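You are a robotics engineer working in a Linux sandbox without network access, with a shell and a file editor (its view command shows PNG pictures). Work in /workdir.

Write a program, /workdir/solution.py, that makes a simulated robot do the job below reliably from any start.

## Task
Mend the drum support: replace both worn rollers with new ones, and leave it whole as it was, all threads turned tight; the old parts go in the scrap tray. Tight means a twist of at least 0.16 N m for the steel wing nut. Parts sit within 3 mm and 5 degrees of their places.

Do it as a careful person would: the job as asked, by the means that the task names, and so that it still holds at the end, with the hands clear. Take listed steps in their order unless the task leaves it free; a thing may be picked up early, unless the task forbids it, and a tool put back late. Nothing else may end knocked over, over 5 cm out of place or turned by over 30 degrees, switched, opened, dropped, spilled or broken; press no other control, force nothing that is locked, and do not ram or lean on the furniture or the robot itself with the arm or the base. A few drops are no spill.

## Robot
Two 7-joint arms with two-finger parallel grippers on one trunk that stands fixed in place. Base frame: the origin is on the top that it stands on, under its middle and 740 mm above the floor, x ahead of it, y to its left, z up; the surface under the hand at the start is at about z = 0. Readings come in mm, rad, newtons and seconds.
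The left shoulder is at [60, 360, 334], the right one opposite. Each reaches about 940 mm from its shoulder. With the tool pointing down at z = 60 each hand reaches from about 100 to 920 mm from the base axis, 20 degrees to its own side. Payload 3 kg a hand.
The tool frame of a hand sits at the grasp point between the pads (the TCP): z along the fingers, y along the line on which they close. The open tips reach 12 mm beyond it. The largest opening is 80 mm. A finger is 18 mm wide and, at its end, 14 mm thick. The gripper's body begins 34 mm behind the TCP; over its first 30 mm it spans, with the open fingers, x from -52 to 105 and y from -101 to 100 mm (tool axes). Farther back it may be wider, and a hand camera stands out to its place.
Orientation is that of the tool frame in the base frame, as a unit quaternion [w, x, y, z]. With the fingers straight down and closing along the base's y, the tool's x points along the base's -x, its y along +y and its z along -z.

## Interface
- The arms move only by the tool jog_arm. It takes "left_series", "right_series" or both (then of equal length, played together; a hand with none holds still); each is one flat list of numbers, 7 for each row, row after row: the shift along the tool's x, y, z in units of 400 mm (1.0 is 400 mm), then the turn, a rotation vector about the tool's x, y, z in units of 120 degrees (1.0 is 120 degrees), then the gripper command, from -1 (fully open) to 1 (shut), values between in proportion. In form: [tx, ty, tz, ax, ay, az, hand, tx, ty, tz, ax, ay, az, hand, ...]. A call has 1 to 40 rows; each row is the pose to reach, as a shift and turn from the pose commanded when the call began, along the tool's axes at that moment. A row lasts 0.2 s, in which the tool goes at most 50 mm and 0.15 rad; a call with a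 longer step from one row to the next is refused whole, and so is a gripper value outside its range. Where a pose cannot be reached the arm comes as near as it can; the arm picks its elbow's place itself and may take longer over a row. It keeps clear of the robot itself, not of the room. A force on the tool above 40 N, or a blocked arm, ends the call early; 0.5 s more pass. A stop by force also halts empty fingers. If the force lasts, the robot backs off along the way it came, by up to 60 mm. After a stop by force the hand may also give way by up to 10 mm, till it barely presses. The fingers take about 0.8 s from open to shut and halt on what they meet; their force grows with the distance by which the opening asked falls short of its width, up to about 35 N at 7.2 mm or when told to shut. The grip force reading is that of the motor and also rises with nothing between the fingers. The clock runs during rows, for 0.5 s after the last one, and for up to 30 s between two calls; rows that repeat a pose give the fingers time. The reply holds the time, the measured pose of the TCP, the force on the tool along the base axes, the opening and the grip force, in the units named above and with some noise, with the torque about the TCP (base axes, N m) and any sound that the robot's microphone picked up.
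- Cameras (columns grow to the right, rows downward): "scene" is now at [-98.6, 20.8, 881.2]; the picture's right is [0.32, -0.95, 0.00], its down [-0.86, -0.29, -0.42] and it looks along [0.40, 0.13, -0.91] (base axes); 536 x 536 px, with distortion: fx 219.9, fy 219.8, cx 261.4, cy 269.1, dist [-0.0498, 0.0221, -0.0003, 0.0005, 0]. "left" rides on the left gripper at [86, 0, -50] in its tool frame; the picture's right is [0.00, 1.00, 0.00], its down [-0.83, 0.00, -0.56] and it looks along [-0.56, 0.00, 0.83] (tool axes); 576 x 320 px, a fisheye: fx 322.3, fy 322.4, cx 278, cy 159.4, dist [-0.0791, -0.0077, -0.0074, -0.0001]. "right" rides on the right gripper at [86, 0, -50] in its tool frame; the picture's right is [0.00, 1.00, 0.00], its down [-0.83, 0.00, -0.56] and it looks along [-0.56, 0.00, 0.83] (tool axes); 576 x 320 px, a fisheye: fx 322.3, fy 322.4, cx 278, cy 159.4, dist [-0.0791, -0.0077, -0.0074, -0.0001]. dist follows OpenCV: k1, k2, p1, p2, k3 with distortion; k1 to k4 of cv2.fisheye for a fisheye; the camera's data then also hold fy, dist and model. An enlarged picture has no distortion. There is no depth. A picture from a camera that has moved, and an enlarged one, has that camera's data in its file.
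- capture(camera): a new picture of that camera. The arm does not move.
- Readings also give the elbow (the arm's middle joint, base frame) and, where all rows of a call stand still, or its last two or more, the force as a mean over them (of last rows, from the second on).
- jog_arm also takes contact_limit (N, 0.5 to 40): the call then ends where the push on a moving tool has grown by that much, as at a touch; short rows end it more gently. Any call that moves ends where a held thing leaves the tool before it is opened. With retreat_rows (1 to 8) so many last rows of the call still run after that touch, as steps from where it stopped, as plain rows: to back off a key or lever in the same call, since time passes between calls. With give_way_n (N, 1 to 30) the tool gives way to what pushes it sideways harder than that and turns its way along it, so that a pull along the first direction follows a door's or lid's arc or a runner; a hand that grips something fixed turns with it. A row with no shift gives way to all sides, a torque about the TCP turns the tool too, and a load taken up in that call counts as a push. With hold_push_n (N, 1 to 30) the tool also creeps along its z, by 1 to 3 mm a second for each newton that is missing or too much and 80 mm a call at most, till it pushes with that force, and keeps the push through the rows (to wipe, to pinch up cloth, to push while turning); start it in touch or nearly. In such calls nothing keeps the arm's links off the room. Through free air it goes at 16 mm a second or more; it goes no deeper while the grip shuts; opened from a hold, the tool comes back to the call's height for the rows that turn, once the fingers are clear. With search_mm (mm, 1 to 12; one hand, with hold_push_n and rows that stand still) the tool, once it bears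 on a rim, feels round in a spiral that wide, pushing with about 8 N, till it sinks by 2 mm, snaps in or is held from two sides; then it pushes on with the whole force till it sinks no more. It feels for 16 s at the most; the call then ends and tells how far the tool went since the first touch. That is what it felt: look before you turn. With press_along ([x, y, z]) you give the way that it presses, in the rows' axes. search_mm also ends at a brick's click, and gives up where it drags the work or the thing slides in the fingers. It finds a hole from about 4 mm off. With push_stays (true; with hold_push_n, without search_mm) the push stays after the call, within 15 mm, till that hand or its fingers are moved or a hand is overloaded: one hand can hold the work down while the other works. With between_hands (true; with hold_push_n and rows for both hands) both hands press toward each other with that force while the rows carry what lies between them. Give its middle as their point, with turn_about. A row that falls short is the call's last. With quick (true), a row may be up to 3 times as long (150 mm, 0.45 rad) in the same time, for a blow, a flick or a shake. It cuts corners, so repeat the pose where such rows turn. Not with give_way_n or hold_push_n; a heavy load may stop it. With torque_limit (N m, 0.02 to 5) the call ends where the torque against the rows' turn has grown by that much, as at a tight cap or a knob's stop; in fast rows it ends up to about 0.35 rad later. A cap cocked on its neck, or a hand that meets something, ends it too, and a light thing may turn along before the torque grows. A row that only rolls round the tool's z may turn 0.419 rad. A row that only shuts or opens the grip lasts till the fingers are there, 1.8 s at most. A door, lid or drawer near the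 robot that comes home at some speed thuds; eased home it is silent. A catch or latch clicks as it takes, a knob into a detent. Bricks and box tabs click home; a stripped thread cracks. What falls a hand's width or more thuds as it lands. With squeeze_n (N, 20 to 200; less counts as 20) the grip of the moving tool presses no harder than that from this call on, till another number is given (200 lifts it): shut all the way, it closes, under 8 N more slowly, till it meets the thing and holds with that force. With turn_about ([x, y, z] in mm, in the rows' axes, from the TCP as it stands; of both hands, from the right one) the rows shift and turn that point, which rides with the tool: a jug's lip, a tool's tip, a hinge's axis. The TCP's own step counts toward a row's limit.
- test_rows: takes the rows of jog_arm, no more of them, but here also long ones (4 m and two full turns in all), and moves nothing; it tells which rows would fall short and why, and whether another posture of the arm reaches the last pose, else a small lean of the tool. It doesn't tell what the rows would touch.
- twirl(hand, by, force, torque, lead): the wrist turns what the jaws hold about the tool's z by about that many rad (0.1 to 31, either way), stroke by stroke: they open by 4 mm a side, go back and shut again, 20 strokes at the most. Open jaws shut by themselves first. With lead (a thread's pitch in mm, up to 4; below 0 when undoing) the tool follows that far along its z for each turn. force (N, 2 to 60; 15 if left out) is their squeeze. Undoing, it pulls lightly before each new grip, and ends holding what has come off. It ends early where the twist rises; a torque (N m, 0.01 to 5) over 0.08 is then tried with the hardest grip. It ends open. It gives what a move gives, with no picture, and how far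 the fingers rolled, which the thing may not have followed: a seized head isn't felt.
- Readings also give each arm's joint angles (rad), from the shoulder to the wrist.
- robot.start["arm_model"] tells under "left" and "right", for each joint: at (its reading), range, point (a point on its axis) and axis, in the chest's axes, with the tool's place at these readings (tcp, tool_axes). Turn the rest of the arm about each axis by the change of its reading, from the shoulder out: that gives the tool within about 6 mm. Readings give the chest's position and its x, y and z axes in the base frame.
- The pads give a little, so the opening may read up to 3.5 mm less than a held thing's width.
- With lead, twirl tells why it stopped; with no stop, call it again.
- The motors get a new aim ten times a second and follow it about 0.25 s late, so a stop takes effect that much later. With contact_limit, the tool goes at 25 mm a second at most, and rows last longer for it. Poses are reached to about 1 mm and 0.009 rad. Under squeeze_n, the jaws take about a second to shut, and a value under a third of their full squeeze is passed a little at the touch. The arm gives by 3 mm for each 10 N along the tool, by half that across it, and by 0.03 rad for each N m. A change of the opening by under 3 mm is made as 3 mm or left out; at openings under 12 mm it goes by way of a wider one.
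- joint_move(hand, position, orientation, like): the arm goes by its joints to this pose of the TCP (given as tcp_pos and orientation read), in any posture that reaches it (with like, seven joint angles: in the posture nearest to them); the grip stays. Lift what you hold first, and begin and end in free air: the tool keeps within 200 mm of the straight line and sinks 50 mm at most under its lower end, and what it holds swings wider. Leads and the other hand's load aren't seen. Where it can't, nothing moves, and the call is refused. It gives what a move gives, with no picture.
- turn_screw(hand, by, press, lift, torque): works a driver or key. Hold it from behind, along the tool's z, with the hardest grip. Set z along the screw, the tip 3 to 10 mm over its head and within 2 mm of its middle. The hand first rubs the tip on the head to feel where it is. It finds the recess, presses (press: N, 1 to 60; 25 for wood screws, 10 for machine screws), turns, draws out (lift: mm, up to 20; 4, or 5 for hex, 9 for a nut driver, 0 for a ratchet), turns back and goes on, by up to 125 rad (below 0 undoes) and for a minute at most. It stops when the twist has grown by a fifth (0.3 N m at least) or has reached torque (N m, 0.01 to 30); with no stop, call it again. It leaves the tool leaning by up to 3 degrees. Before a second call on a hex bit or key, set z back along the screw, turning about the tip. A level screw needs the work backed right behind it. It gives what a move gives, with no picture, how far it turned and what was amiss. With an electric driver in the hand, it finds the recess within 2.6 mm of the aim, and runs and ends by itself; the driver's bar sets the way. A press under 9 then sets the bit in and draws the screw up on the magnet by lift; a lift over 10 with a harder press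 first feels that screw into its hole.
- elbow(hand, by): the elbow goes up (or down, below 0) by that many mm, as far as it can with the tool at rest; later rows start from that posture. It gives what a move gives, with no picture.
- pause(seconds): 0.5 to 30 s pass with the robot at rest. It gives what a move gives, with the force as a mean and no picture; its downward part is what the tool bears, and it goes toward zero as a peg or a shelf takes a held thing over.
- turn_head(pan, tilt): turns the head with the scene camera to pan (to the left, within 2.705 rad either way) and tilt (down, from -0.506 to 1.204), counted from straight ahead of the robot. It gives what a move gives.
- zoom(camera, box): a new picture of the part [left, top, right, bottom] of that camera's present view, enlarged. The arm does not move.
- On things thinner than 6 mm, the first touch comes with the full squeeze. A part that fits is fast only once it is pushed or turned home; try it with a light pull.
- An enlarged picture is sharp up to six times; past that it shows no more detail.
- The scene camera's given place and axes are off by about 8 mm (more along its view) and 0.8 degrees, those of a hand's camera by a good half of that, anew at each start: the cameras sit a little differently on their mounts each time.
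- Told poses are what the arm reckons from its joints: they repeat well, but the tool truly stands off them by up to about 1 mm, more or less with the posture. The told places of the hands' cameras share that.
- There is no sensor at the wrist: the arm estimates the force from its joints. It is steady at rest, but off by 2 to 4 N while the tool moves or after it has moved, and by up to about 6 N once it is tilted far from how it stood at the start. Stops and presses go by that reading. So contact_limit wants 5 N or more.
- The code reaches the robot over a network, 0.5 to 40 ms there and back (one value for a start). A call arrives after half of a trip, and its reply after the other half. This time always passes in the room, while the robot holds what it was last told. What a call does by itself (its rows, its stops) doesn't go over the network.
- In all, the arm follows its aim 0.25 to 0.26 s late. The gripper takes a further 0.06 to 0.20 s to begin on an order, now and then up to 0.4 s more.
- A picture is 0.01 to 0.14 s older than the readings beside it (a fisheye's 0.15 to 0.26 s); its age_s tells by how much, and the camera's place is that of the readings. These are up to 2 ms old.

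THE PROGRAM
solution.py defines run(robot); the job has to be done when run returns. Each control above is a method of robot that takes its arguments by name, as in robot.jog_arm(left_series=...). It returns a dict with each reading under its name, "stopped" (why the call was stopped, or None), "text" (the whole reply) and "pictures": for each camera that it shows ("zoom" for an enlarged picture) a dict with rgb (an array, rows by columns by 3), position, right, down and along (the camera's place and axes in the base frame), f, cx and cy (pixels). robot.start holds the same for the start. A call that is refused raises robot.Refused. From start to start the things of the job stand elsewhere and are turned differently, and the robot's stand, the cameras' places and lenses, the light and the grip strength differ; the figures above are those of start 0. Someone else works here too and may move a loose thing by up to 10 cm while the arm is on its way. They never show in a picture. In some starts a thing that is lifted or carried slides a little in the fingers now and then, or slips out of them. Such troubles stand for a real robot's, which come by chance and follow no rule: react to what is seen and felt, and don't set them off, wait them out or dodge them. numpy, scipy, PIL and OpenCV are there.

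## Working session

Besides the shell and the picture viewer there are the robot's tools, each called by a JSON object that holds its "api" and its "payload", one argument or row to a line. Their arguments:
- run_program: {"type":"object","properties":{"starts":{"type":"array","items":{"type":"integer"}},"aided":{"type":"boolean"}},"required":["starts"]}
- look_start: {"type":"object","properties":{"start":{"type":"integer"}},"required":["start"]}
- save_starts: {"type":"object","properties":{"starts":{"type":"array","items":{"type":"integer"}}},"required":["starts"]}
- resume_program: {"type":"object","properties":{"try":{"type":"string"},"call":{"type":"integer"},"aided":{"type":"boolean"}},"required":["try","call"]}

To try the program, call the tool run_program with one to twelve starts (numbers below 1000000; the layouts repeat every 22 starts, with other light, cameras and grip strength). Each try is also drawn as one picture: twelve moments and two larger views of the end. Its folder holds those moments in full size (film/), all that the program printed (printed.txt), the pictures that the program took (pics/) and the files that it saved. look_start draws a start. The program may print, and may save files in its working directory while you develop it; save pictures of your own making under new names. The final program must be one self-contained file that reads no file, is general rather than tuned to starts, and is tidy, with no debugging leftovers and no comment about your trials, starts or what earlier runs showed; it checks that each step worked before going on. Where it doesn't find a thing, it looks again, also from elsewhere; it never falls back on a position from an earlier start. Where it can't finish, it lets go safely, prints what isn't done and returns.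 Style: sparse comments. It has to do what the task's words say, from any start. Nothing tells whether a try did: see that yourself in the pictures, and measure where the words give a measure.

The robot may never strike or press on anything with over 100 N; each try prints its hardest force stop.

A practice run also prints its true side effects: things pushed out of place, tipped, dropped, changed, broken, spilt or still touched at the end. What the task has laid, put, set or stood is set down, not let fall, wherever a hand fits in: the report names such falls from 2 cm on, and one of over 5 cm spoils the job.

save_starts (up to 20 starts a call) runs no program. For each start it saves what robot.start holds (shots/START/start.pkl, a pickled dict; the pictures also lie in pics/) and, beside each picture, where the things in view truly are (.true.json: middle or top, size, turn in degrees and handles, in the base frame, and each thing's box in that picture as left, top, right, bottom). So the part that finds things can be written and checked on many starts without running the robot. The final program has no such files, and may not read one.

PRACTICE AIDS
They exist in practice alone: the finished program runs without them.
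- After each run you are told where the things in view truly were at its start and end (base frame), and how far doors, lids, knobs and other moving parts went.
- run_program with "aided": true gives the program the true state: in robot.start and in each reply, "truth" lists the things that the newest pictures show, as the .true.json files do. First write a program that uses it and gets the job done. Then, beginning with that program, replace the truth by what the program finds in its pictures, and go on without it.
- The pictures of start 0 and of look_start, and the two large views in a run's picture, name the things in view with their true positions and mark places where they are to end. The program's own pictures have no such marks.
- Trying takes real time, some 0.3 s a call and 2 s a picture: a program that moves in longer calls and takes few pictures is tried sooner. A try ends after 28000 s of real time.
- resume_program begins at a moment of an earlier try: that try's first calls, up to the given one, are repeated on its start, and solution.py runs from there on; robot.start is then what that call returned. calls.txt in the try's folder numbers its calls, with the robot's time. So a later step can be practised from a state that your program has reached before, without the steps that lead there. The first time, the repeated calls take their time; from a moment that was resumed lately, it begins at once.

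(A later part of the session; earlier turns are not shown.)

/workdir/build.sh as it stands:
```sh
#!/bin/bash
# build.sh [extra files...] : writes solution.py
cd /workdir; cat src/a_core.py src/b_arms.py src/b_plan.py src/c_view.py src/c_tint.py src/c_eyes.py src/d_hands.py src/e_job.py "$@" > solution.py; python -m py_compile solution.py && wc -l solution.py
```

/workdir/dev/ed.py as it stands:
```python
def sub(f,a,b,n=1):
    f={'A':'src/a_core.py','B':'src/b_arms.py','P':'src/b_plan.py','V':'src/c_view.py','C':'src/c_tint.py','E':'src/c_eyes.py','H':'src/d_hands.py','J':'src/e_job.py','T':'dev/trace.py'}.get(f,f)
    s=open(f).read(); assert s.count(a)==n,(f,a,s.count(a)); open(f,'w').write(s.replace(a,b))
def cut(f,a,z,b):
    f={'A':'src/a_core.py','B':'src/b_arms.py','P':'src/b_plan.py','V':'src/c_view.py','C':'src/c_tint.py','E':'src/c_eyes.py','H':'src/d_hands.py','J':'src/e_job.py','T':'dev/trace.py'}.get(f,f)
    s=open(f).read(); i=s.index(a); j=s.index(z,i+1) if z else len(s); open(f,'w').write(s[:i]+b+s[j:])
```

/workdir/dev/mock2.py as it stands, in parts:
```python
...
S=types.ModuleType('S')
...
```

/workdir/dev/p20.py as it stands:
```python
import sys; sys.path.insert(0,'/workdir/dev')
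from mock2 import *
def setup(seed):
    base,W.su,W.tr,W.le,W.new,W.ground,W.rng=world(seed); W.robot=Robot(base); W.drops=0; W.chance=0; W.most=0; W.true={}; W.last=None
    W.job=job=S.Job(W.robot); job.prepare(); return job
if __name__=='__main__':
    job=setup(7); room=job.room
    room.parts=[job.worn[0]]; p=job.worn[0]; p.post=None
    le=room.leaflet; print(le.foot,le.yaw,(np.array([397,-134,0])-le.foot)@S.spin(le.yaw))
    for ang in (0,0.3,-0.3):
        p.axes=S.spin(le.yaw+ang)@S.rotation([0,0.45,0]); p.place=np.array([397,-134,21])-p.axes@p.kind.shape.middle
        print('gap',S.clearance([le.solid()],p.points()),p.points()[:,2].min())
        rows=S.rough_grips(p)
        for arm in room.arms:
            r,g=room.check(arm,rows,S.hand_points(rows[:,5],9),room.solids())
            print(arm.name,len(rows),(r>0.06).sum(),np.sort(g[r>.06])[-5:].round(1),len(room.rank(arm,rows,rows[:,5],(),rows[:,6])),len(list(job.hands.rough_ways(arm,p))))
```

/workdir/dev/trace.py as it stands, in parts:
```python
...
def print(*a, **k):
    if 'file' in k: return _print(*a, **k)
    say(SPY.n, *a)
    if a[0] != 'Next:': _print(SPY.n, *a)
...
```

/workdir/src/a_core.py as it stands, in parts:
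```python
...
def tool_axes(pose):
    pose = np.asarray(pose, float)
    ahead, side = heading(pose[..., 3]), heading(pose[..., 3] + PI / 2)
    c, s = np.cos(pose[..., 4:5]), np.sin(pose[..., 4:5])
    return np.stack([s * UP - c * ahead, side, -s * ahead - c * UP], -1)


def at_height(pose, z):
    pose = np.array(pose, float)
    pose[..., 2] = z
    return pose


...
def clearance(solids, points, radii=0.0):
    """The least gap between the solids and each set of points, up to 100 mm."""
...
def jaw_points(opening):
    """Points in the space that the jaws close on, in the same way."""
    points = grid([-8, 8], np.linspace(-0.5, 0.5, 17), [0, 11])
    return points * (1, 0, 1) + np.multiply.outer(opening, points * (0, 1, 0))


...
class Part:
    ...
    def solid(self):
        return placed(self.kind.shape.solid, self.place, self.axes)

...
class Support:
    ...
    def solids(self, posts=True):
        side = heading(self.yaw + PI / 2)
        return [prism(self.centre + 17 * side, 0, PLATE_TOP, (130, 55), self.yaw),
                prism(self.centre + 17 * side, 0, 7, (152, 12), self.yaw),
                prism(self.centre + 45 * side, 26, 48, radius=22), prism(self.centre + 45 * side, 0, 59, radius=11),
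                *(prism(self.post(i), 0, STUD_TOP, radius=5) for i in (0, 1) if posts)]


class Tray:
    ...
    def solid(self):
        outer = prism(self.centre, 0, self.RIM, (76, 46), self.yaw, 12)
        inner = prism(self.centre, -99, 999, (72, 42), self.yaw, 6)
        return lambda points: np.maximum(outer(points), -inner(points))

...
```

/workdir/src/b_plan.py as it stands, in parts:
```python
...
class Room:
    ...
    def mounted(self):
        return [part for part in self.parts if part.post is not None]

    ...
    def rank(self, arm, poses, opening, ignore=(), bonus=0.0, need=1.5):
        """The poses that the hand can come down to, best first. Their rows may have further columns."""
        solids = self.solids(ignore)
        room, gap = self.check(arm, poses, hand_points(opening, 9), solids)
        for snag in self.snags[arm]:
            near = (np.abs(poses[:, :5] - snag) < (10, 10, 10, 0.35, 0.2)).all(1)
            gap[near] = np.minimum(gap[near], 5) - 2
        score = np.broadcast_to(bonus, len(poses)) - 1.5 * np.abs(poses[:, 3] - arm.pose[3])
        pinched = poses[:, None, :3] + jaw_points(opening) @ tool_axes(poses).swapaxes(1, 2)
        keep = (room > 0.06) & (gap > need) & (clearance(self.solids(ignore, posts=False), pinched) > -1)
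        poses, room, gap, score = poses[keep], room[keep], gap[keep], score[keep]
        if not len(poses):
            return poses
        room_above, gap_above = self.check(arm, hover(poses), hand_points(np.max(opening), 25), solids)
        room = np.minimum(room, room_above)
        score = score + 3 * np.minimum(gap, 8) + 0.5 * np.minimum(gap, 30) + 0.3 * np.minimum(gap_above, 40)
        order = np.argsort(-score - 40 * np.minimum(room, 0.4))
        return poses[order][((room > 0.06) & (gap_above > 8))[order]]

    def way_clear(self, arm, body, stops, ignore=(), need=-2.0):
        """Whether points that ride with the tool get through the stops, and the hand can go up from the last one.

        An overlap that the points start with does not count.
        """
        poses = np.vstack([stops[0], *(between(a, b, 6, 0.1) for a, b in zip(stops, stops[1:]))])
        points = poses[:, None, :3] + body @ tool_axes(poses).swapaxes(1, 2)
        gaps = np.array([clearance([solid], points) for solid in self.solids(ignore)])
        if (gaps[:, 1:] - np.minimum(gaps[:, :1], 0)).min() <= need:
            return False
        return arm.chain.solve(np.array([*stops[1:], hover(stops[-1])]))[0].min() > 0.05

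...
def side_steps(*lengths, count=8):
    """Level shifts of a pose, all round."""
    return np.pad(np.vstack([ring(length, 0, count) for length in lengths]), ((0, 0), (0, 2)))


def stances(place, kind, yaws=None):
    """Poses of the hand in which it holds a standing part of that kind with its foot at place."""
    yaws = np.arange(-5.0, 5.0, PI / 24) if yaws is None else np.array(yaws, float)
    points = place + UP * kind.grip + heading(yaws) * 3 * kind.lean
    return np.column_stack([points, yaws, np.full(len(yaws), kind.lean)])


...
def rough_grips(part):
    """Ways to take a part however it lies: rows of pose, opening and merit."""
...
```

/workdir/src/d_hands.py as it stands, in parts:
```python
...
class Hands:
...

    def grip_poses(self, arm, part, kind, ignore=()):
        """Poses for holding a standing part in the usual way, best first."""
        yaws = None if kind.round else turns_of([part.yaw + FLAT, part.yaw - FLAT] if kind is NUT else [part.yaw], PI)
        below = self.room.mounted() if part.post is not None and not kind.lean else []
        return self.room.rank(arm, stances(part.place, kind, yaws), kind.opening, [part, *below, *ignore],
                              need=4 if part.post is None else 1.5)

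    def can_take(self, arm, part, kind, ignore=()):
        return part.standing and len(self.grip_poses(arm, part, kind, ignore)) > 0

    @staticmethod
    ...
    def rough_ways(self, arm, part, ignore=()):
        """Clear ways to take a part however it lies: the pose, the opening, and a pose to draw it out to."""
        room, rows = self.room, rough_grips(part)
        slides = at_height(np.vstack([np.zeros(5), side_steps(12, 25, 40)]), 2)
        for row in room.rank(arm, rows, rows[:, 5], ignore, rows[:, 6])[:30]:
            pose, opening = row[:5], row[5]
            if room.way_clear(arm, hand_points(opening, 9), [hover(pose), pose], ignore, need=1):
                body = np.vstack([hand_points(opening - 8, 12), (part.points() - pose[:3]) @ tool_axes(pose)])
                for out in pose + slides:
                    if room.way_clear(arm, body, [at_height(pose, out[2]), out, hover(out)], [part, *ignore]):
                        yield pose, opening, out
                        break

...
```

```bash
cd /workdir; PYTHONPATH=dev python - <<'EOF'
from ed import *
sub('P','''        pinched = poses[:, None, :3] + jaw_points(opening) @ tool_axes(poses).swapaxes(1, 2)
        keep = (room > 0.06) & (gap > need) & (clearance(self.solids(ignore, posts=False), pinched) > -1)
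''','''        keep = (room > 0.06) & (gap > need)
''')
sub('P','''    def way_clear(''','''    def jaws_clear(self, poses, opening, ignore):
        """In which of the poses the jaws would close on nothing but the ignored parts and the posts."""
        points = poses[:, None, :3] + jaw_points(opening) @ tool_axes(poses).swapaxes(1, 2)
        return clearance(self.solids(ignore, posts=False), points) > -1

    def way_clear(''')
sub('H','''        below = self.room.mounted() if part.post is not None and not kind.lean else []
        return self.room.rank(arm, stances(part.place, kind, yaws), kind.opening, [part, *below, *ignore],
                              need=4 if part.post is None else 1.5)
''','''        below = self.room.mounted() if part.post is not None and not kind.lean else []
        poses, ignore = stances(part.place, kind, yaws), [part, *below]
        poses = poses[self.room.jaws_clear(poses, kind.opening, ignore)]
        return self.room.rank(arm, poses, kind.opening, ignore, need=4 if part.post is None else 1.5)
''')
sub('H','def grip_poses(self, arm, part, kind, ignore=()):','def grip_poses(self, arm, part, kind):')
sub('H','''    def can_take(self, arm, part, kind, ignore=()):
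        return part.standing and len(self.grip_poses(arm, part, kind, ignore)) > 0
''','''    def can_take(self, arm, part, kind):
        return part.standing and len(self.grip_poses(arm, part, kind)) > 0
''')
sub('H','''        room, rows = self.room, rough_grips(part)
''','''        room, rows = self.room, rough_grips(part)
        rows = rows[room.jaws_clear(rows, rows[:, 5], [part, *ignore])]
''')
EOF
grep -n "can_take(\|grip_poses(" src/*.py dev/p21.py | cut -c1-170
python - <<'EOF'
import sys; sys.path.insert(0,'/workdir/dev')
from p20 import *
with contextlib.redirect_stdout(io.StringIO()): job=setup(16)
room=job.room; room.tray=S.Tray((483,479),math.radians(-168))
nut=S.Part(S.NUT,(471.4,406.7,0),math.radians(-143)); room.parts=[nut]
print(room.jaws_clear(np.array([[478.5,408.55,16.12,.25,.3]]),41,[nut]))
for arm in room.arms:
    print(arm.name,np.round(job.hands.grip_poses(arm,nut,S.NUT),2),[ (np.round(p,2).tolist(),o,np.round(q-p,0).tolist()) for p,o,q in list(job.hands.rough_ways(arm,nut))[:3]])
    print(room.rank(arm,np.zeros((0,5)),48).shape, room.rank(arm,np.zeros((0,7)),np.zeros(0),(),np.zeros(0)).shape)
EOF
```

```text
src/d_hands.py:13:    def grip_poses(self, arm, part, kind):
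src/d_hands.py:21:    def can_take(self, arm, part, kind):
src/d_hands.py:22:        return part.standing and len(self.grip_poses(arm, part, kind)) > 0
src/d_hands.py:69:            pose = self.room.travel(arm, self.grip_poses(arm, part, kind), kind.opening)
src/d_hands.py:77:            poses = self.grip_poses(arm, part, kind)
src/d_hands.py:233:                if not all(self.can_take(taker, there, way) for taker, way in takers):
src/d_hands.py:290:        poses = self.grip_poses(arm, there, kind)
src/e_job.py:39:        fetches = sum(hands.can_take(arm, part, NEW) for part in new)
src/e_job.py:64:                if hands.can_take(arm, part, kind):
src/e_job.py:100:        if not self.hands.can_take(arm, part, kind):
src/e_job.py:107:        if not hands.can_take(arm, part, kind):
src/e_job.py:109:            if not (kind is NEW and hands.can_take(arm, part, kind) and hands.can_take(arm, there, kind)):
dev/p21.py:30:            how='plain' if any(H.can_take(a,p,k) for a in room.arms for k in (S.upright(kind),kind)) else 'rough' if any(next(H.rough_ways(a,p),None) for a 
[False]
left [] [([470.04, 399.96, 16.12, -1.32, 0.3], np.float64(51.0), [0.0, 0.0, 2.0, 0.0, 0.0]), ([470.31, 398.92, 16.99, -1.32, 0.6], np.float64(53.0), [0.0, 0.0, 2.0, 0.0, 0.0]), ([469.75, 401.11, 14.0, -1.32, 0.0], np.float64(47.0), [0.0, 0.0, 2.0, 0.0, 0.0])]
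(0, 5) (0, 7)
right [] []
(0, 5) (0, 7)
```

```bash
cd /workdir; PYTHONPATH=dev python - <<'EOF'
from ed import *
sub('H','''        slides = at_height(np.vstack([np.zeros(5), side_steps(12, 25, 40)]), 2)
''','''        slides = at_height(np.vstack([np.zeros(5), side_steps(12, 25, 40)]), 2)
        under_rim = clearance([room.tray.solid()], part.points() + slides[:, None, :3]) < 2
        slides = slides[np.argsort(under_rim, kind="stable")]
''')
EOF
(time python dev/p21.py 0 1 4 7 12 14 16 21) 2>&1 | tail -50; (time python dev/mock2.py 0 22) 2>&1 | cut -c1-200
```

```text
('leaflet', 'sleeve') {'rough': 10}
('leaflet', 'tie bar') {'rough': 1, 'drag': 1}
('leaflet', 'wing nut') {'rough': 15}
('leaflet', 'worn roller') {'plain': 4, 'rough': 6}
('support', 'sleeve') {'rough': 26, 'plain': 1, 'drag': 1}
('support', 'tie bar') {'rough': 8, 'NONE': 1, 'plain': 7, 'drag': 4}
('support', 'wing nut') {'rough': 31, 'drag': 1, 'plain': 1}
('support', 'worn roller') {'plain': 11, 'rough': 12}
('tray', 'sleeve') {'rough': 11, 'plain': 1}
('tray', 'tie bar') {'rough': 2}
('tray', 'wing nut') {'rough': 6}
('tray', 'worn roller') {'rough': 6, 'plain': 1}
('trunk', 'sleeve') {'NONE': 5, 'rough': 9}
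('trunk', 'tie bar') {'rough': 4, 'plain': 2, 'drag': 2}
('trunk', 'wing nut') {'rough': 6, 'NONE': 4}
('trunk', 'worn roller') {'rough': 14, 'NONE': 9, 'plain': 1}
(0, 'wing nut', 127, 'trunk', 'NONE', [142.0, 375.0])
(0, 'sleeve', 0, 'trunk', 'NONE', [147.0, 313.0])
(0, 'sleeve', 0, 'trunk', 'NONE', [134.0, 428.0])
(0, 'worn roller', 90, 'trunk', 'NONE', [161.0, 401.0])
(0, 'tie bar', 0, 'support', 'NONE', [-79.0, 95.0])
(1, 'sleeve', 0, 'trunk', 'NONE', [148.0, 419.0])
(1, 'worn roller', 0, 'trunk', 'NONE', [161.0, 348.0])
(4, 'worn roller', 90, 'trunk', 'NONE', [155.0, 372.0])
(4, 'worn roller', 90, 'trunk', 'NONE', [149.0, 383.0])
(7, 'sleeve', 0, 'trunk', 'NONE', [145.0, 295.0])
(7, 'worn roller', 0, 'trunk', 'NONE', [162.0, 363.0])
(12, 'wing nut', 127, 'trunk', 'NONE', [144.0, -417.0])
(12, 'sleeve', 0, 'trunk', 'NONE', [149.0, -371.0])
(12, 'worn roller', 0, 'trunk', 'NONE', [165.0, -263.0])
(14, 'worn roller', 90, 'trunk', 'NONE', [169.0, 350.0])
(16, 'worn roller', 90, 'trunk', 'NONE', [149.0, 379.0])
(16, 'worn roller', 0, 'trunk', 'NONE', [162.0, 415.0])
(21, 'wing nut', 0, 'trunk', 'NONE', [153.0, -424.0])
(21, 'wing nut', 127, 'trunk', 'NONE', [155.0, -389.0])

real	1m36.784s
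user	2m44.472s
sys	0m17.518s
0 base 0 OK calls 436 14s left  
1 base 1 OK calls 437 9s left  
2 base 2 OK calls 435 14s left  
3 base 3 OK calls 436 10s left  
4 base 4 OK calls 436 13s left  
5 base 5 OK calls 439 11s left  
6 base 6 OK calls 437 10s left  
7 base 7 OK calls 435 10s left  
8 base 8 OK calls 435 16s left  
9 base 9 OK calls 436 17s left  
10 base 10 OK calls 435 13s left  
11 base 11 OK calls 436 15s left  
12 base 12 OK calls 452 9s right  
13 base 13 OK calls 436 10s left  
14 base 14 OK calls 447 12s right  
15 base 15 OK calls 434 15s left  
16 base 16 OK calls 436 15s left  
17 base 17 OK calls 437 11s left  
18 base 18 OK calls 436 16s left  
19 base 19 OK calls 436 10s left  
20 base 20 OK calls 436 15s left  
21 base 21 OK calls 441 9s right  

real	2m21.720s
user	4m22.302s
sys	0m14.577s
```

```bash
cd /workdir; (python dev/mock2.py 1100 22 0.04 2>&1 | cut -c1-220); ./build.sh dev/trace.py dev/corners.py
```

```text
1100 base 0 OK calls 486 24s left ('wing nut', [294.0, 2.0, 8.0], 127) 
1101 base 1 OK calls 437 9s left  
1102 base 2 OK calls 435 14s left  
1103 base 3 OK calls 436 11s left  
1104 base 4 OK calls 485 22s left ('wing nut', [630.0, 346.0, 8.0], 127) 
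1105 base 5 OK calls 461 13s left ('worn roller', [172.0, -146.0, 15.0], 0) 
1106 base 6 OK calls 478 12s left ('worn roller', [228.0, 414.0, 15.0], 0) 
1107 base 7 OK calls 435 10s left  
1108 base 8 OK calls 466 25s left ('tie bar', [327.0, 324.0, 10.0], 0) 
1109 base 9 OK calls 467 20s left ('wing nut', [80.0, 77.0, 11.0], 0) 
1110 base 10 OK calls 486 19s left ('wing nut', [269.0, -111.0, 8.0], 127) 
1111 base 11 OK calls 480 16s left ('new roller', [141.0, -95.0, 29.0], 90) 
1112 base 12 OK calls 495 13s right ('sleeve', [649.0, -237.0, 9.0], 0) 
1113 base 13 OK calls 459 10s left ('new roller', [363.0, -92.0, 15.0], 0) 
1114 base 14 OK calls 471 13s right ('sleeve', [465.0, 151.0, 9.0], 0) 
1115 base 15 OK calls 466 17s left ('wing nut', [524.0, 498.0, 11.0], 90) 
1116 base 16 OK calls 436 14s left  
1117 base 17 OK calls 488 14s left ('sleeve', [402.0, 113.0, 10.0], 90) 
1118 base 18 OK calls 473 19s left ('wing nut', [211.0, 82.0, 11.0], 0) 
1119 base 19 OK calls 436 10s left  
1120 base 20 OK calls 460 15s left ('new roller', [42.0, -165.0, 15.0], 0) 
1121 base 21 OK calls 441 9s right  
2385 solution.py
```

{"api": "run_program", "payload": {
  "starts": [38,26,33,34,35,36],
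  "aided": true
}}

```text
start 38: the program ran to its end; ended at 1366 s after 783 calls; force stops 0; side effects: none; picture: runs/051_start38/film.png
truly, at the start (base frame, mm): new roller middle [234.0, -21.0, 15.0], turned 103.0 degrees; spacer sleeve middle [407.0, 244.0, 67.0], turned -135.0 degrees; new roller middle [131.0, 102.0, 15.0], turned -25.0 degrees; spacer sleeve middle [279.0, 117.0, 67.0], turned -135.0 degrees; tie bar middle [343.0, 180.0, 86.0], turned -135.0 degrees; idler pulley middle [375.0, 148.0, 37.0], turned -135.0 degrees; steel wing nut middle [407.0, 244.0, 92.0], turned -135.0 degrees; steel wing nut middle [279.0, 117.0, 92.0], turned -135.0 degrees; pulley clip middle [375.0, 148.0, 52.0], turned -135.0 degrees; worn roller middle [407.0, 244.0, 43.0], turned -135.0 degrees; worn roller middle [279.0, 117.0, 43.0], turned -135.0 degrees; drum scrap top [483.0, 476.0, 4.0], turned -167.0 degrees; drum support leaflet middle [619.0, 40.0, 133.0], turned -129.0 degrees; scrap tray middle [483.0, 476.0, 18.0], turned -167.0 degrees
truly, at the end (base frame, mm): new roller middle [280.0, 116.0, 43.0], turned 103.0 degrees; spacer sleeve middle [407.0, 244.0, 67.0], turned 135.0 degrees; new roller middle [407.0, 244.0, 43.0], turned -25.0 degrees; spacer sleeve middle [280.0, 117.0, 67.0], turned -39.0 degrees; tie bar middle [343.0, 180.0, 86.0], turned -135.0 degrees; idler pulley middle [375.0, 148.0, 37.0], turned -135.0 degrees; steel wing nut middle [407.0, 244.0, 92.0], turned 44.0 degrees; steel wing nut middle [279.0, 117.0, 92.0], turned -152.0 degrees; pulley clip middle [375.0, 148.0, 52.0], turned -135.0 degrees; worn roller middle [519.0, 484.0, 19.0], turned -86.0 degrees; worn roller middle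 [450.0, 469.0, 19.0], turned -116.0 degrees; drum scrap top [483.0, 477.0, 4.0], turned -167.0 degrees
116 Setback: cornered
219 Setback: cornered
271 Setback: cornered
318 Setback: cornered
356 Setback: cornered
781 The drum support is mended.

start 26: the program ran to its end; ended at 1543 s after 912 calls; force stops 1, the hardest at 40 N; side effects: none; picture: runs/051_start26/film.png
truly, at the start (base frame, mm): new roller middle [189.0, 201.0, 15.0], turned 37.0 degrees; spacer sleeve middle [442.0, 279.0, 67.0], turned -135.0 degrees; new roller middle [172.0, 4.0, 15.0], turned -77.0 degrees; spacer sleeve middle [315.0, 152.0, 67.0], turned -135.0 degrees; tie bar middle [378.0, 216.0, 86.0], turned -135.0 degrees; idler pulley middle [410.0, 184.0, 37.0], turned -135.0 degrees; steel wing nut middle [442.0, 279.0, 92.0], turned -135.0 degrees; steel wing nut middle [315.0, 152.0, 92.0], turned -135.0 degrees; pulley clip middle [410.0, 184.0, 52.0], turned -135.0 degrees; worn roller middle [442.0, 279.0, 43.0], turned -135.0 degrees; worn roller middle [315.0, 152.0, 43.0], turned -135.0 degrees; drum scrap top [498.0, 437.0, 4.0], turned -102.0 degrees; drum support leaflet middle [530.0, -35.0, 133.0], turned -139.0 degrees; scrap tray middle [498.0, 437.0, 18.0], turned -102.0 degrees
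truly, at the end (base frame, mm): new roller middle [315.0, 152.0, 43.0], turned 37.0 degrees; spacer sleeve middle [442.0, 279.0, 67.0], turned 133.0 degrees; new roller middle [442.0, 278.0, 43.0], turned -77.0 degrees; tie bar middle [379.0, 215.0, 86.0], turned -135.0 degrees; idler pulley middle [410.0, 184.0, 37.0], turned -135.0 degrees; steel wing nut middle [442.0, 279.0, 92.0], turned -136.0 degrees; steel wing nut middle [315.0, 152.0, 92.0], turned 44.0 degrees; pulley clip middle [410.0, 184.0, 52.0], turned -135.0 degrees; worn roller middle [491.0, 401.0, 19.0], turned 51.0 degrees; worn roller middle [503.0, 465.0, 19.0], turned -14.0 degrees; drum scrap top [498.0, 437.0, 4.0], turned -102.0 degrees
189 Setback: cornered
216 Setback: the tie bar slipped out of the left hand
280 Setback: cornered
374 Setback: cornered
406 Setback: the worn roller is slipping out of the left hand
443 Setback: cornered
476 Setback: the worn roller is slipping out of the left hand
542 Setback: cornered
908 The drum support is mended.

start 33: the program ran to its end; ended at 1928 s after 1069 calls; force stops 0; side effects: none; picture: runs/051_start33/film.png
truly, at the start (base frame, mm): new roller middle [358.0, -3.0, 15.0], turned 88.0 degrees; spacer sleeve middle [407.0, 244.0, 67.0], turned -135.0 degrees; new roller middle [177.0, -35.0, 15.0], turned 121.0 degrees; spacer sleeve middle [279.0, 117.0, 67.0], turned -135.0 degrees; tie bar middle [343.0, 180.0, 86.0], turned -135.0 degrees; idler pulley middle [375.0, 148.0, 37.0], turned -135.0 degrees; steel wing nut middle [407.0, 244.0, 92.0], turned -135.0 degrees; steel wing nut middle [279.0, 117.0, 92.0], turned -135.0 degrees; pulley clip middle [375.0, 148.0, 52.0], turned -135.0 degrees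; worn roller middle [407.0, 244.0, 43.0], turned -135.0 degrees; worn roller middle [279.0, 117.0, 43.0], turned -135.0 degrees; drum scrap top [493.0, 426.0, 4.0], turned -155.0 degrees; drum support leaflet middle [535.0, -70.0, 133.0], turned -137.0 degrees; scrap tray middle [493.0, 426.0, 18.0], turned -155.0 degrees
truly, at the end (base frame, mm): new roller middle [279.0, 116.0, 43.0], turned 117.0 degrees; new roller middle [406.0, 244.0, 43.0], turned 121.0 degrees; spacer sleeve middle [279.0, 116.0, 67.0], turned -115.0 degrees; tie bar middle [342.0, 180.0, 86.0], turned -135.0 degrees; idler pulley middle [375.0, 148.0, 37.0], turned -135.0 degrees; steel wing nut middle [407.0, 244.0, 92.0], turned -136.0 degrees; steel wing nut middle [279.0, 117.0, 92.0], turned -137.0 degrees; pulley clip middle [375.0, 148.0, 52.0], turned -135.0 degrees; worn roller middle [462.0, 411.0, 19.0], turned -105.0 degrees; worn roller middle [521.0, 439.0, 19.0], turned 32.0 degrees; drum scrap top [494.0, 426.0, 4.0], turned -155.0 degrees
115 Setback: cornered
417 Setback: cornered
463 Setback: cornered
496 Setback: cornered
546 Setback: cornered
807 Setback: the wing nut slipped out of the left hand
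867 Setback: the jaws missed the wing nut
1066 The drum support is mended.

start 34: the program ran to its end; ended at 1507 s after 856 calls; force stops 1, the hardest at 40 N; side effects: none; picture: runs/051_start34/film.png
truly, at the start (base frame, mm): new roller middle [616.0, -498.0, 15.0], turned -113.0 degrees; spacer sleeve middle [322.0, -159.0, 67.0], turned -45.0 degrees; new roller middle [462.0, -113.0, 15.0], turned -83.0 degrees; spacer sleeve middle [449.0, -286.0, 67.0], turned -45.0 degrees; tie bar middle [385.0, -223.0, 86.0], turned -45.0 degrees; idler pulley middle [417.0, -191.0, 37.0], turned -45.0 degrees; steel wing nut middle [322.0, -159.0, 92.0], turned -45.0 degrees; steel wing nut middle [449.0, -286.0, 92.0], turned -45.0 degrees; pulley clip middle [417.0, -191.0, 52.0], turned -45.0 degrees; worn roller middle [322.0, -159.0, 43.0], turned -45.0 degrees; worn roller middle [449.0, -286.0, 43.0], turned -45.0 degrees; drum scrap top [129.0, -141.0, 4.0], turned -76.0 degrees; drum support leaflet middle [600.0, 2.0, 133.0], turned -46.0 degrees
truly, at the end (base frame, mm): new roller middle [449.0, -286.0, 43.0], turned -113.0 degrees; spacer sleeve middle [322.0, -159.0, 67.0], turned 1.0 degrees; new roller middle [322.0, -158.0, 43.0], turned -91.0 degrees; spacer sleeve middle [449.0, -286.0, 67.0], turned -68.0 degrees; tie bar middle [387.0, -223.0, 86.0], turned -45.0 degrees; idler pulley middle [417.0, -191.0, 37.0], turned -45.0 degrees; steel wing nut middle [322.0, -159.0, 92.0], turned 134.0 degrees; steel wing nut middle [449.0, -286.0, 92.0], turned -46.0 degrees; pulley clip middle [417.0, -191.0, 52.0], turned -45.0 degrees; worn roller middle [139.0, -177.0, 19.0], turned 87.0 degrees; worn roller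 middle [122.0, -111.0, 19.0], turned 68.0 degrees; drum scrap top [129.0, -141.0, 4.0], turned -76.0 degrees
128 Setback: cornered
294 Setback: cornered
332 Setback: cornered
380 Setback: cornered
413 Setback: cornered
853 The drum support is mended.

start 35: the program ran to its end; ended at 1235 s after 739 calls; force stops 0; side effects: none; picture: runs/051_start35/film.png
truly, at the start (base frame, mm): new roller middle [342.0, -96.0, 15.0], turned 53.0 degrees; spacer sleeve middle [407.0, 244.0, 67.0], turned -135.0 degrees; new roller middle [154.0, 195.0, 15.0], turned 143.0 degrees; spacer sleeve middle [279.0, 117.0, 67.0], turned -135.0 degrees; tie bar middle [343.0, 180.0, 86.0], turned -135.0 degrees; idler pulley middle [375.0, 148.0, 37.0], turned -135.0 degrees; steel wing nut middle [407.0, 244.0, 92.0], turned -135.0 degrees; steel wing nut middle [279.0, 117.0, 92.0], turned -135.0 degrees; pulley clip middle [375.0, 148.0, 52.0], turned -135.0 degrees; worn roller middle [407.0, 244.0, 43.0], turned -135.0 degrees; worn roller middle [279.0, 117.0, 43.0], turned -135.0 degrees; drum scrap top [471.0, 416.0, 4.0], turned -142.0 degrees; drum support leaflet middle [628.0, -4.0, 133.0], turned -129.0 degrees; scrap tray middle [471.0, 416.0, 18.0], turned -142.0 degrees
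truly, at the end (base frame, mm): new roller middle [279.0, 117.0, 43.0], turned 60.0 degrees; spacer sleeve middle [407.0, 243.0, 67.0], turned 101.0 degrees; new roller middle [406.0, 243.0, 43.0], turned 143.0 degrees; spacer sleeve middle [279.0, 116.0, 67.0], turned 6.0 degrees; tie bar middle [343.0, 181.0, 86.0], turned -135.0 degrees; idler pulley middle [375.0, 148.0, 37.0], turned -135.0 degrees; steel wing nut middle [407.0, 244.0, 92.0], turned 44.0 degrees; steel wing nut middle [279.0, 117.0, 92.0], turned -137.0 degrees; pulley clip middle [375.0, 148.0, 52.0], turned -135.0 degrees; worn roller middle [443.0, 393.0, 19.0], turned 173.0 degrees; worn roller middle [495.0, 434.0, 19.0], turned 147.0 degrees; drum scrap top [471.0, 416.0, 4.0], turned -142.0 degrees
202 Setback: cornered
234 Setback: cornered
271 Setback: cornered
321 Setback: cornered
737 The drum support is mended.

start 36: the program ran to its end; ended at 2794 s after 1916 calls; force stops 0; side effects: none; picture: runs/051_start36/film.png
truly, at the start (base frame, mm): new roller middle [173.0, 204.0, 15.0], turned -4.0 degrees; new roller middle [405.0, -191.0, 15.0], turned 85.0 degrees; tie bar middle [315.0, 270.0, 86.0], turned -90.0 degrees; idler pulley middle [360.0, 270.0, 37.0], turned -90.0 degrees; steel wing nut middle [315.0, 360.0, 92.0], turned -90.0 degrees; steel wing nut middle [315.0, 180.0, 92.0], turned -90.0 degrees; pulley clip middle [360.0, 270.0, 52.0], turned -90.0 degrees; worn roller middle [315.0, 360.0, 43.0], turned -90.0 degrees; worn roller middle [315.0, 180.0, 43.0], turned -90.0 degrees; drum scrap top [437.0, 561.0, 4.0], turned -81.0 degrees; scrap tray middle [437.0, 561.0, 18.0], turned -81.0 degrees; drum support leaflet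 middle [609.0, 195.0, 133.0], turned -97.0 degrees
truly, at the end (base frame, mm): new roller middle [316.0, 361.0, 43.0], turned 19.0 degrees; new roller middle [316.0, 180.0, 43.0], turned -89.0 degrees; spacer sleeve middle [315.0, 180.0, 67.0], turned -61.0 degrees; tie bar middle [316.0, 269.0, 86.0], turned -90.0 degrees; idler pulley middle [360.0, 270.0, 37.0], turned -90.0 degrees; steel wing nut middle [251.0, 259.0, 11.0], turned -16.0 degrees; steel wing nut middle [204.0, 79.0, 11.0], turned 158.0 degrees; pulley clip middle [360.0, 270.0, 52.0], turned -90.0 degrees; worn roller middle [442.0, 525.0, 19.0], turned -67.0 degrees; worn roller middle [434.0, 591.0, 19.0], turned -22.0 degrees; drum scrap top [437.0, 561.0, 4.0], turned -81.0 degrees
124 Setback: cornered
216 Setback: cornered
402 Setback: cornered
438 Setback: cornered
494 Setback: cornered
1913 Stopped: too much has gone wrong.
1913 Not done: fit the wing nut; fit the wing nut; check the work
1916 While withdrawing: the right arm was stopped on its way: stopped in row 19 (right hand): the arm was blocked (forearm on something outside); the commanded pose is now the measured one
```

```bash
cd /workdir; python dev/rep.py 051_start36 | cut -c1-190 | head -120
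```

```text
== runs/051_start36 {'cal': 0.65, 'tray': 0.61, 'spot': 0.66, 'held': 0.59} MOVED [(252, 'drum support leaflet', [3.0, -1.0, 0.0])]
    test 10 right hand would fall short: row 4, 5 (row 4: the arm would meet the other arm; short by 12.0 mm and 0.0 rad; no clear posture reaches the last pose from here;
    test 11 right hand would fall short: row 4, 5 (row 4: the arm would meet the other arm; short by 12.0 mm and 0.0 rad; no clear posture reaches the last pose from here;
    CORNER 121 wing nut support [264.0, 262.0, 22.0]
    124 Setback: cornered
    124 Next: find the wing nut
    inspect 148 True [250.7, 259.2, 11.0] tilt 0 err [-0.3, 0.2, -0.0] true tilt 0 post None
    CORNER 213 wing nut leaflet [511.0, 234.0, 50.0]
    216 Setback: cornered
    216 Next: find the wing nut
    inspect 238 True [504.7, 269.2, 7.9] tilt 127 err [0.7, -0.8, -0.1] true tilt 127 post None
    238 Next: stand the wing nut on the table
    inspect 269 True [201.7, 87.4, 10.6] tilt 91 err [-1.3, -12.6, 0.6] true tilt 90 post None
    269 Next: stand the wing nut on the table
    lower 286 10.3
    inspect 302 True [202.3, 67.5, 8.8] tilt 127 err [-0.7, -0.5, 0.8] true tilt 127 post None
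    302 Next: stand the wing nut on the table
    inspect 331 True [196.3, 79.1, 10.6] tilt 91 err [-0.7, -0.9, 0.6] true tilt 90 post None
    331 Next: stand the wing nut on the table
    test 333 right hand would fall short: row 3, 4 (row 3: the arm would meet the other arm; short by 0.0 mm and 0.192 rad; another posture of the arm reaches the last pose)
    test 334 right hand would fall short: row 3, 4 (row 3: the arm would meet the other arm; short by 2.0 mm and 0.192 rad; another posture of the arm reaches the last pose)
    test 336 right hand would fall short: row 3, 4 (row 3: the arm would meet the other arm; short by 1.0 mm and 0.506 rad; another posture of the arm reaches the last pose)
    test 337 right hand would fall short: row 3, 4 (row 3: the arm would meet the other arm; short by 16.0 mm and 0.611 rad; another posture of the arm reaches the last pose
    test 339 right hand would fall short: row 3, 4 (row 3: the arm would meet the other arm; short by 2.0 mm and 0.541 rad; another posture of the arm reaches the last pose)
    test 340 right hand would fall short: row 4, 5 (row 4: the arm would meet the other arm; short by 30.0 mm and 0.349 rad; another posture of the arm reaches the last pose
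    test 342 right hand would fall short: row 3, 4 (row 3: the arm would meet the other arm; short by 1.0 mm and 0.489 rad; another posture of the arm reaches the last pose)
    test 343 right hand would fall short: row 3, 4 (row 3: the arm would meet the other arm; short by 34.0 mm and 0.593 rad; another posture of the arm reaches the last pose
    test 345 right hand would fall short: row 3, 4 (row 3: the arm would meet the other arm; short by 1.0 mm and 0.524 rad; another posture of the arm reaches the last pose)
    test 346 right hand would fall short: row 4, 5 (row 4: the arm would meet the other arm; short by 41.0 mm and 0.593 rad; another posture of the arm reaches the last pose
    lower 360 -3.4
    inspect 375 True [204.0, 79.0, 11.0] tilt 0 err [-0.0, 0.0, -0.0] true tilt 0 post None
    CORNER 399 sleeve support [400.0, 223.0, 22.0]
    402 Setback: cornered
    402 Next: find the sleeve
    inspect 424 True [400.3, 222.3, 9.0] tilt 0 err [-0.7, 0.3, 0.0] true tilt 0 post None
    CORNER 435 sleeve leaflet [511.0, 284.0, 50.0]
    438 Setback: cornered
    438 Next: find the sleeve
    inspect 460 True [512.4, 282.8, 9.0] tilt 0 err [0.4, -0.2, 0.0] true tilt 0 post None
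    CORNER 491 worn roller leaflet [486.0, 62.0, 50.0]
    494 Setback: cornered
    494 Next: find the worn roller
    inspect 516 True [480.5, 66.0, 21.7] tilt 26 err [-0.5, -0.0, -0.3] true tilt 26 post None
    516 Next: stand the worn roller on the table
    inspect 545 True [600.8, 558.7, 15.0] tilt 0 err [-0.2, -0.3, 0.0] true tilt 0 post None
    test 600 right hand would fall short: row 2 (row 2: the arm would meet the other arm; short by 41.0 mm and 0.0 rad; another posture of the arm reaches the last pose)
    test 601 right hand would fall short: row 2 (row 2: the arm would meet the other arm; short by 61.0 mm and 0.07 rad; another posture of the arm reaches the last pose)
    inspect 656 True [216.2, 144.5, 9.0] tilt 0 err [-0.8, -0.5, 0.0] true tilt 0 post None
    test 684 right hand would fall short: row 3, 4 (row 3: the arm would meet the other arm; short by 116.0 mm and 0.192 rad; another posture of the arm reaches the last pos
    test 685 right hand would fall short: row 3, 4, 5 (row 3: the arm would meet the other arm; short by 30.0 mm and 0.017 rad; another posture of the arm reaches the last p
    test 686 right hand would fall short: row 3, 4, 5 (row 3: the arm would meet the other arm; short by 82.0 mm and 0.279 rad; another posture of the arm reaches the last p
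    test 687 right hand would fall short: row 3, 4, 5 (row 3: the arm would meet the other arm; short by 104.0 mm and 0.244 rad; another posture of the arm reaches the last
    test 688 right hand would fall short: row 3, 4, 5 (row 3: the arm would meet the other arm; short by 48.0 mm and 0.227 rad; another posture of the arm reaches the last p
    test 689 right hand would fall short: row 3, 4, 5 (row 3: the arm would meet the other arm; short by 5.0 mm and 0.017 rad; another posture of the arm reaches the last po
    inspect 709 True [136.4, 33.8, 9.0] tilt 0 err [-0.6, -0.2, 0.0] true tilt 0 post None
    test 748 right hand would fall short: row 2, 3 (row 2: the arm would meet the other arm; short by 34.0 mm and 0.768 rad; no clear posture reaches the last pose from here
    test 749 right hand would fall short: row 2, 3 (row 2: the arm would meet the other arm; short by 66.0 mm and 0.733 rad; no clear posture reaches the last pose from here
    test 751 right hand would fall short: row 2, 3 (row 2: the arm would meet the other arm; short by 34.0 mm and 0.768 rad; no clear posture reaches the last pose from here
    test 752 right hand would fall short: row 1, 2, 3 (row 1: the arm would meet the other arm; short by 23.0 mm and 0.244 rad; no clear posture reaches the last pose from h
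    test 754 right hand would fall short: row 2, 3 (row 2: the arm would meet the other arm; short by 34.0 mm and 0.768 rad; no clear posture reaches the last pose from here
    test 755 right hand would fall short: row 2, 3 (row 2: the arm would meet the other arm; short by 40.0 mm and 0.698 rad; no clear posture reaches the last pose from here
    test 757 right hand would fall short: row 2, 3 (row 2: the arm would meet the other arm; short by 33.0 mm and 0.768 rad; no clear posture reaches the last pose from here
    test 758 right hand would fall short: row 1, 2, 3 (row 1: the arm would meet the other arm; short by 20.0 mm and 0.332 rad; no clear posture reaches the last pose from h
    test 760 right hand would fall short: row 2, 3 (row 2: the arm would meet the other arm; short by 31.0 mm and 0.768 rad; no clear posture reaches the last pose from here
    test 761 right hand would fall short: row 1, 2, 3 (row 1: the arm would meet the other arm; short by 13.0 mm and 0.227 rad; no clear posture reaches the last pose from h
    test 763 right hand would fall short: row 2, 3 (row 2: the arm would meet the other arm; short by 32.0 mm and 0.768 rad; no clear posture reaches the last pose from here
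    test 764 right hand would fall short: row 2, 3 (row 2: the arm would meet the other arm; short by 40.0 mm and 0.611 rad; no clear posture reaches the last pose from here
    test 801 right hand would fall short: row 2, 3 (row 2: the arm would meet the other arm; short by 34.0 mm and 0.768 rad; no clear posture reaches the last pose from here
    test 802 right hand would fall short: row 2, 3, 4 (row 2: the arm would meet the other arm; short by 8.0 mm and 0.105 rad; no clear posture reaches the last pose from he
    test 804 right hand would fall short: row 2, 3 (row 2: the arm would meet the other arm; short by 34.0 mm and 0.768 rad; no clear posture reaches the last pose from here
    test 805 right hand would fall short: row 2, 3, 4 (row 2: the arm would meet the other arm; short by 4.0 mm and 0.122 rad; no clear posture reaches the last pose from he
    test 807 right hand would fall short: row 2, 3 (row 2: the arm would meet the other arm; short by 34.0 mm and 0.768 rad; no clear posture reaches the last pose from here
    test 808 right hand would fall short: row 2, 3, 4 (row 2: the arm would meet the other arm; short by 15.0 mm and 0.332 rad; no clear posture reaches the last pose from h
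    test 810 right hand would fall short: row 2, 3 (row 2: the arm would meet the other arm; short by 33.0 mm and 0.768 rad; no clear posture reaches the last pose from here
    test 811 right hand would fall short: row 1, 2, 3 (row 1: the arm would meet the other arm; short by 4.0 mm and 0.07 rad; no clear posture reaches the last pose from her
    test 813 right hand would fall short: row 2, 3 (row 2: the arm would meet the other arm; short by 31.0 mm and 0.768 rad; no clear posture reaches the last pose from here
    test 814 right hand would fall short: row 2, 3 (row 2: the arm would meet the other arm; short by 46.0 mm and 0.576 rad; no clear posture reaches the last pose from here
    test 816 right hand would fall short: row 2, 3 (row 2: the arm would meet the other arm; short by 32.0 mm and 0.768 rad; no clear posture reaches the last pose from here
    test 817 right hand would fall short: row 1, 2, 3 (row 1: the arm would meet the other arm; short by 40.0 mm and 0.384 rad; no clear posture reaches the last pose from h
    test 854 right hand would fall short: row 2, 3 (row 2: the arm would meet the other arm; short by 34.0 mm and 0.768 rad; no clear posture reaches the last pose from here
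    test 855 right hand would fall short: row 2, 3, 4 (row 2: the arm would meet the other arm; short by 17.0 mm and 0.471 rad; no clear posture reaches the last pose from h
    test 857 right hand would fall short: row 2, 3 (row 2: the arm would meet the other arm; short by 34.0 mm and 0.768 rad; no clear posture reaches the last pose from here
    test 858 right hand would fall short: row 2, 3, 4 (row 2: the arm would meet the other arm; short by 9.0 mm and 0.175 rad; no clear posture reaches the last pose from he
    test 860 right hand would fall short: row 2, 3 (row 2: the arm would meet the other arm; short by 34.0 mm and 0.768 rad; no clear posture reaches the last pose from here
    test 861 right hand would fall short: row 1, 2, 3 (row 1: the arm would meet the other arm; short by 5.0 mm and 0.105 rad; no clear posture reaches the last pose from he
    test 863 right hand would fall short: row 2, 3 (row 2: the arm would meet the other arm; short by 34.0 mm and 0.768 rad; no clear posture reaches the last pose from here
    test 864 right hand would fall short: row 1, 2, 3 (row 1: the arm would meet the other arm; short by 7.0 mm and 0.087 rad; no clear posture reaches the last pose from he
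    test 866 right hand would fall short: row 2, 3 (row 2: the arm would meet the other arm; short by 31.0 mm and 0.768 rad; no clear posture reaches the last pose from here
    test 867 right hand would fall short: row 1, 2, 3 (row 1: the arm would meet the other arm; short by 24.0 mm and 0.244 rad; no clear posture reaches the last pose from h
    test 869 right hand would fall short: row 2, 3 (row 2: the arm would meet the other arm; short by 32.0 mm and 0.768 rad; no clear posture reaches the last pose from here
    test 870 right hand would fall short: row 2, 3, 4 (row 2: the arm would meet the other arm; short by 13.0 mm and 0.314 rad; no clear posture reaches the last pose from h
    test 907 right hand would fall short: row 2, 3 (row 2: the arm would meet the other arm; short by 34.0 mm and 0.768 rad; no clear posture reaches the last pose from here
    test 908 right hand would fall short: row 2, 3, 4 (row 2: the arm would meet the other arm; short by 23.0 mm and 0.506 rad; no clear posture reaches the last pose from h
    test 910 right hand would fall short: row 2, 3 (row 2: the arm would meet the other arm; short by 33.0 mm and 0.768 rad; no clear posture reaches the last pose from here
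    test 911 right hand would fall short: row 2, 3, 4 (row 2: the arm would meet the other arm; short by 3.0 mm and 0.052 rad; no clear posture reaches the last pose from he
    test 913 right hand would fall short: row 2, 3 (row 2: the arm would meet the other arm; short by 33.0 mm and 0.768 rad; no clear posture reaches the last pose from here
    test 914 right hand would fall short: row 2, 3 (row 2: the arm would meet the other arm; short by 58.0 mm and 0.646 rad; no clear posture reaches the last pose from here
    test 916 right hand would fall short: row 2, 3 (row 2: the arm would meet the other arm; short by 33.0 mm and 0.768 rad; no clear posture reaches the last pose from here
    test 917 right hand would fall short: row 2, 3 (row 2: the arm would meet the other arm; short by 69.0 mm and 0.716 rad; no clear posture reaches the last pose from here
    test 919 right hand would fall short: row 2, 3 (row 2: the arm would meet the other arm; short by 31.0 mm and 0.768 rad; no clear posture reaches the last pose from here
    test 920 right hand would fall short: row 1, 2, 3 (row 1: the arm would meet the other arm; short by 4.0 mm and 0.052 rad; no clear posture reaches the last pose from he
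    test 922 right hand would fall short: row 2, 3 (row 2: the arm would meet the other arm; short by 32.0 mm and 0.768 rad; no clear posture reaches the last pose from here
    test 923 right hand would fall short: row 2, 3, 4 (row 2: the arm would meet the other arm; short by 26.0 mm and 0.384 rad; no clear posture reaches the last pose from h
    test 960 right hand would fall short: row 2, 3 (row 2: the arm would meet the other arm; short by 34.0 mm and 0.768 rad; no clear posture reaches the last pose from here
    test 961 right hand would fall short: row 2, 3 (row 2: the arm would meet the other arm; short by 29.0 mm and 0.593 rad; no clear posture reaches the last pose from here
    test 963 right hand would fall short: row 2, 3 (row 2: the arm would meet the other arm; short by 33.0 mm and 0.768 rad; no clear posture reaches the last pose from here
    test 964 right hand would fall short: row 2, 3, 4 (row 2: the arm would meet the other arm; short by 12.0 mm and 0.244 rad; no clear posture reaches the last pose from h
    test 966 right hand would fall short: row 2, 3 (row 2: the arm would meet the other arm; short by 34.0 mm and 0.768 rad; no clear posture reaches the last pose from here
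    test 967 right hand would fall short: row 2, 3, 4 (row 2: the arm would meet the other arm; short by 14.0 mm and 0.244 rad; no clear posture reaches the last pose from h
    test 969 right hand would fall short: row 2, 3 (row 2: the arm would meet the other arm; short by 33.0 mm and 0.768 rad; no clear posture reaches the last pose from here
    test 970 right hand would fall short: row 2, 3, 4 (row 2: the arm would meet the other arm; short by 10.0 mm and 0.175 rad; no clear posture reaches the last pose from h
    test 972 right hand would fall short: row 2, 3 (row 2: the arm would meet the other arm; short by 31.0 mm and 0.768 rad; no clear posture reaches the last pose from here
    test 973 right hand would fall short: row 2, 3, 4 (row 2: the arm would meet the other arm; short by 18.0 mm and 0.332 rad; no clear posture reaches the last pose from h
    test 975 right hand would fall short: row 2, 3 (row 2: the arm would meet the other arm; short by 32.0 mm and 0.768 rad; no clear posture reaches the last pose from here
    test 976 right hand would fall short: row 2, 3, 4 (row 2: the arm would meet the other arm; short by 24.0 mm and 0.384 rad; no clear posture reaches the last pose from h
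    test 1013 right hand would fall short: row 2, 3 (row 2: the arm would meet the other arm; short by 33.0 mm and 0.768 rad; no clear posture reaches the last pose from here
    test 1014 right hand would fall short: row 2, 3 (row 2: the arm would meet the other arm; short by 25.0 mm and 0.908 rad; no clear posture reaches the last pose from here
    test 1016 right hand would fall short: row 2, 3 (row 2: the arm would meet the other arm; short by 33.0 mm and 0.768 rad; no clear posture reaches the last pose from here
    test 1017 right hand would fall short: row 1, 2, 3 (row 1: the arm would meet the other arm; short by 28.0 mm and 0.314 rad; no clear posture reaches the last pose from h
    test 1019 right hand would fall short: row 2, 3 (row 2: the arm would meet the other arm; short by 33.0 mm and 0.768 rad; no clear posture reaches the last pose from here
```

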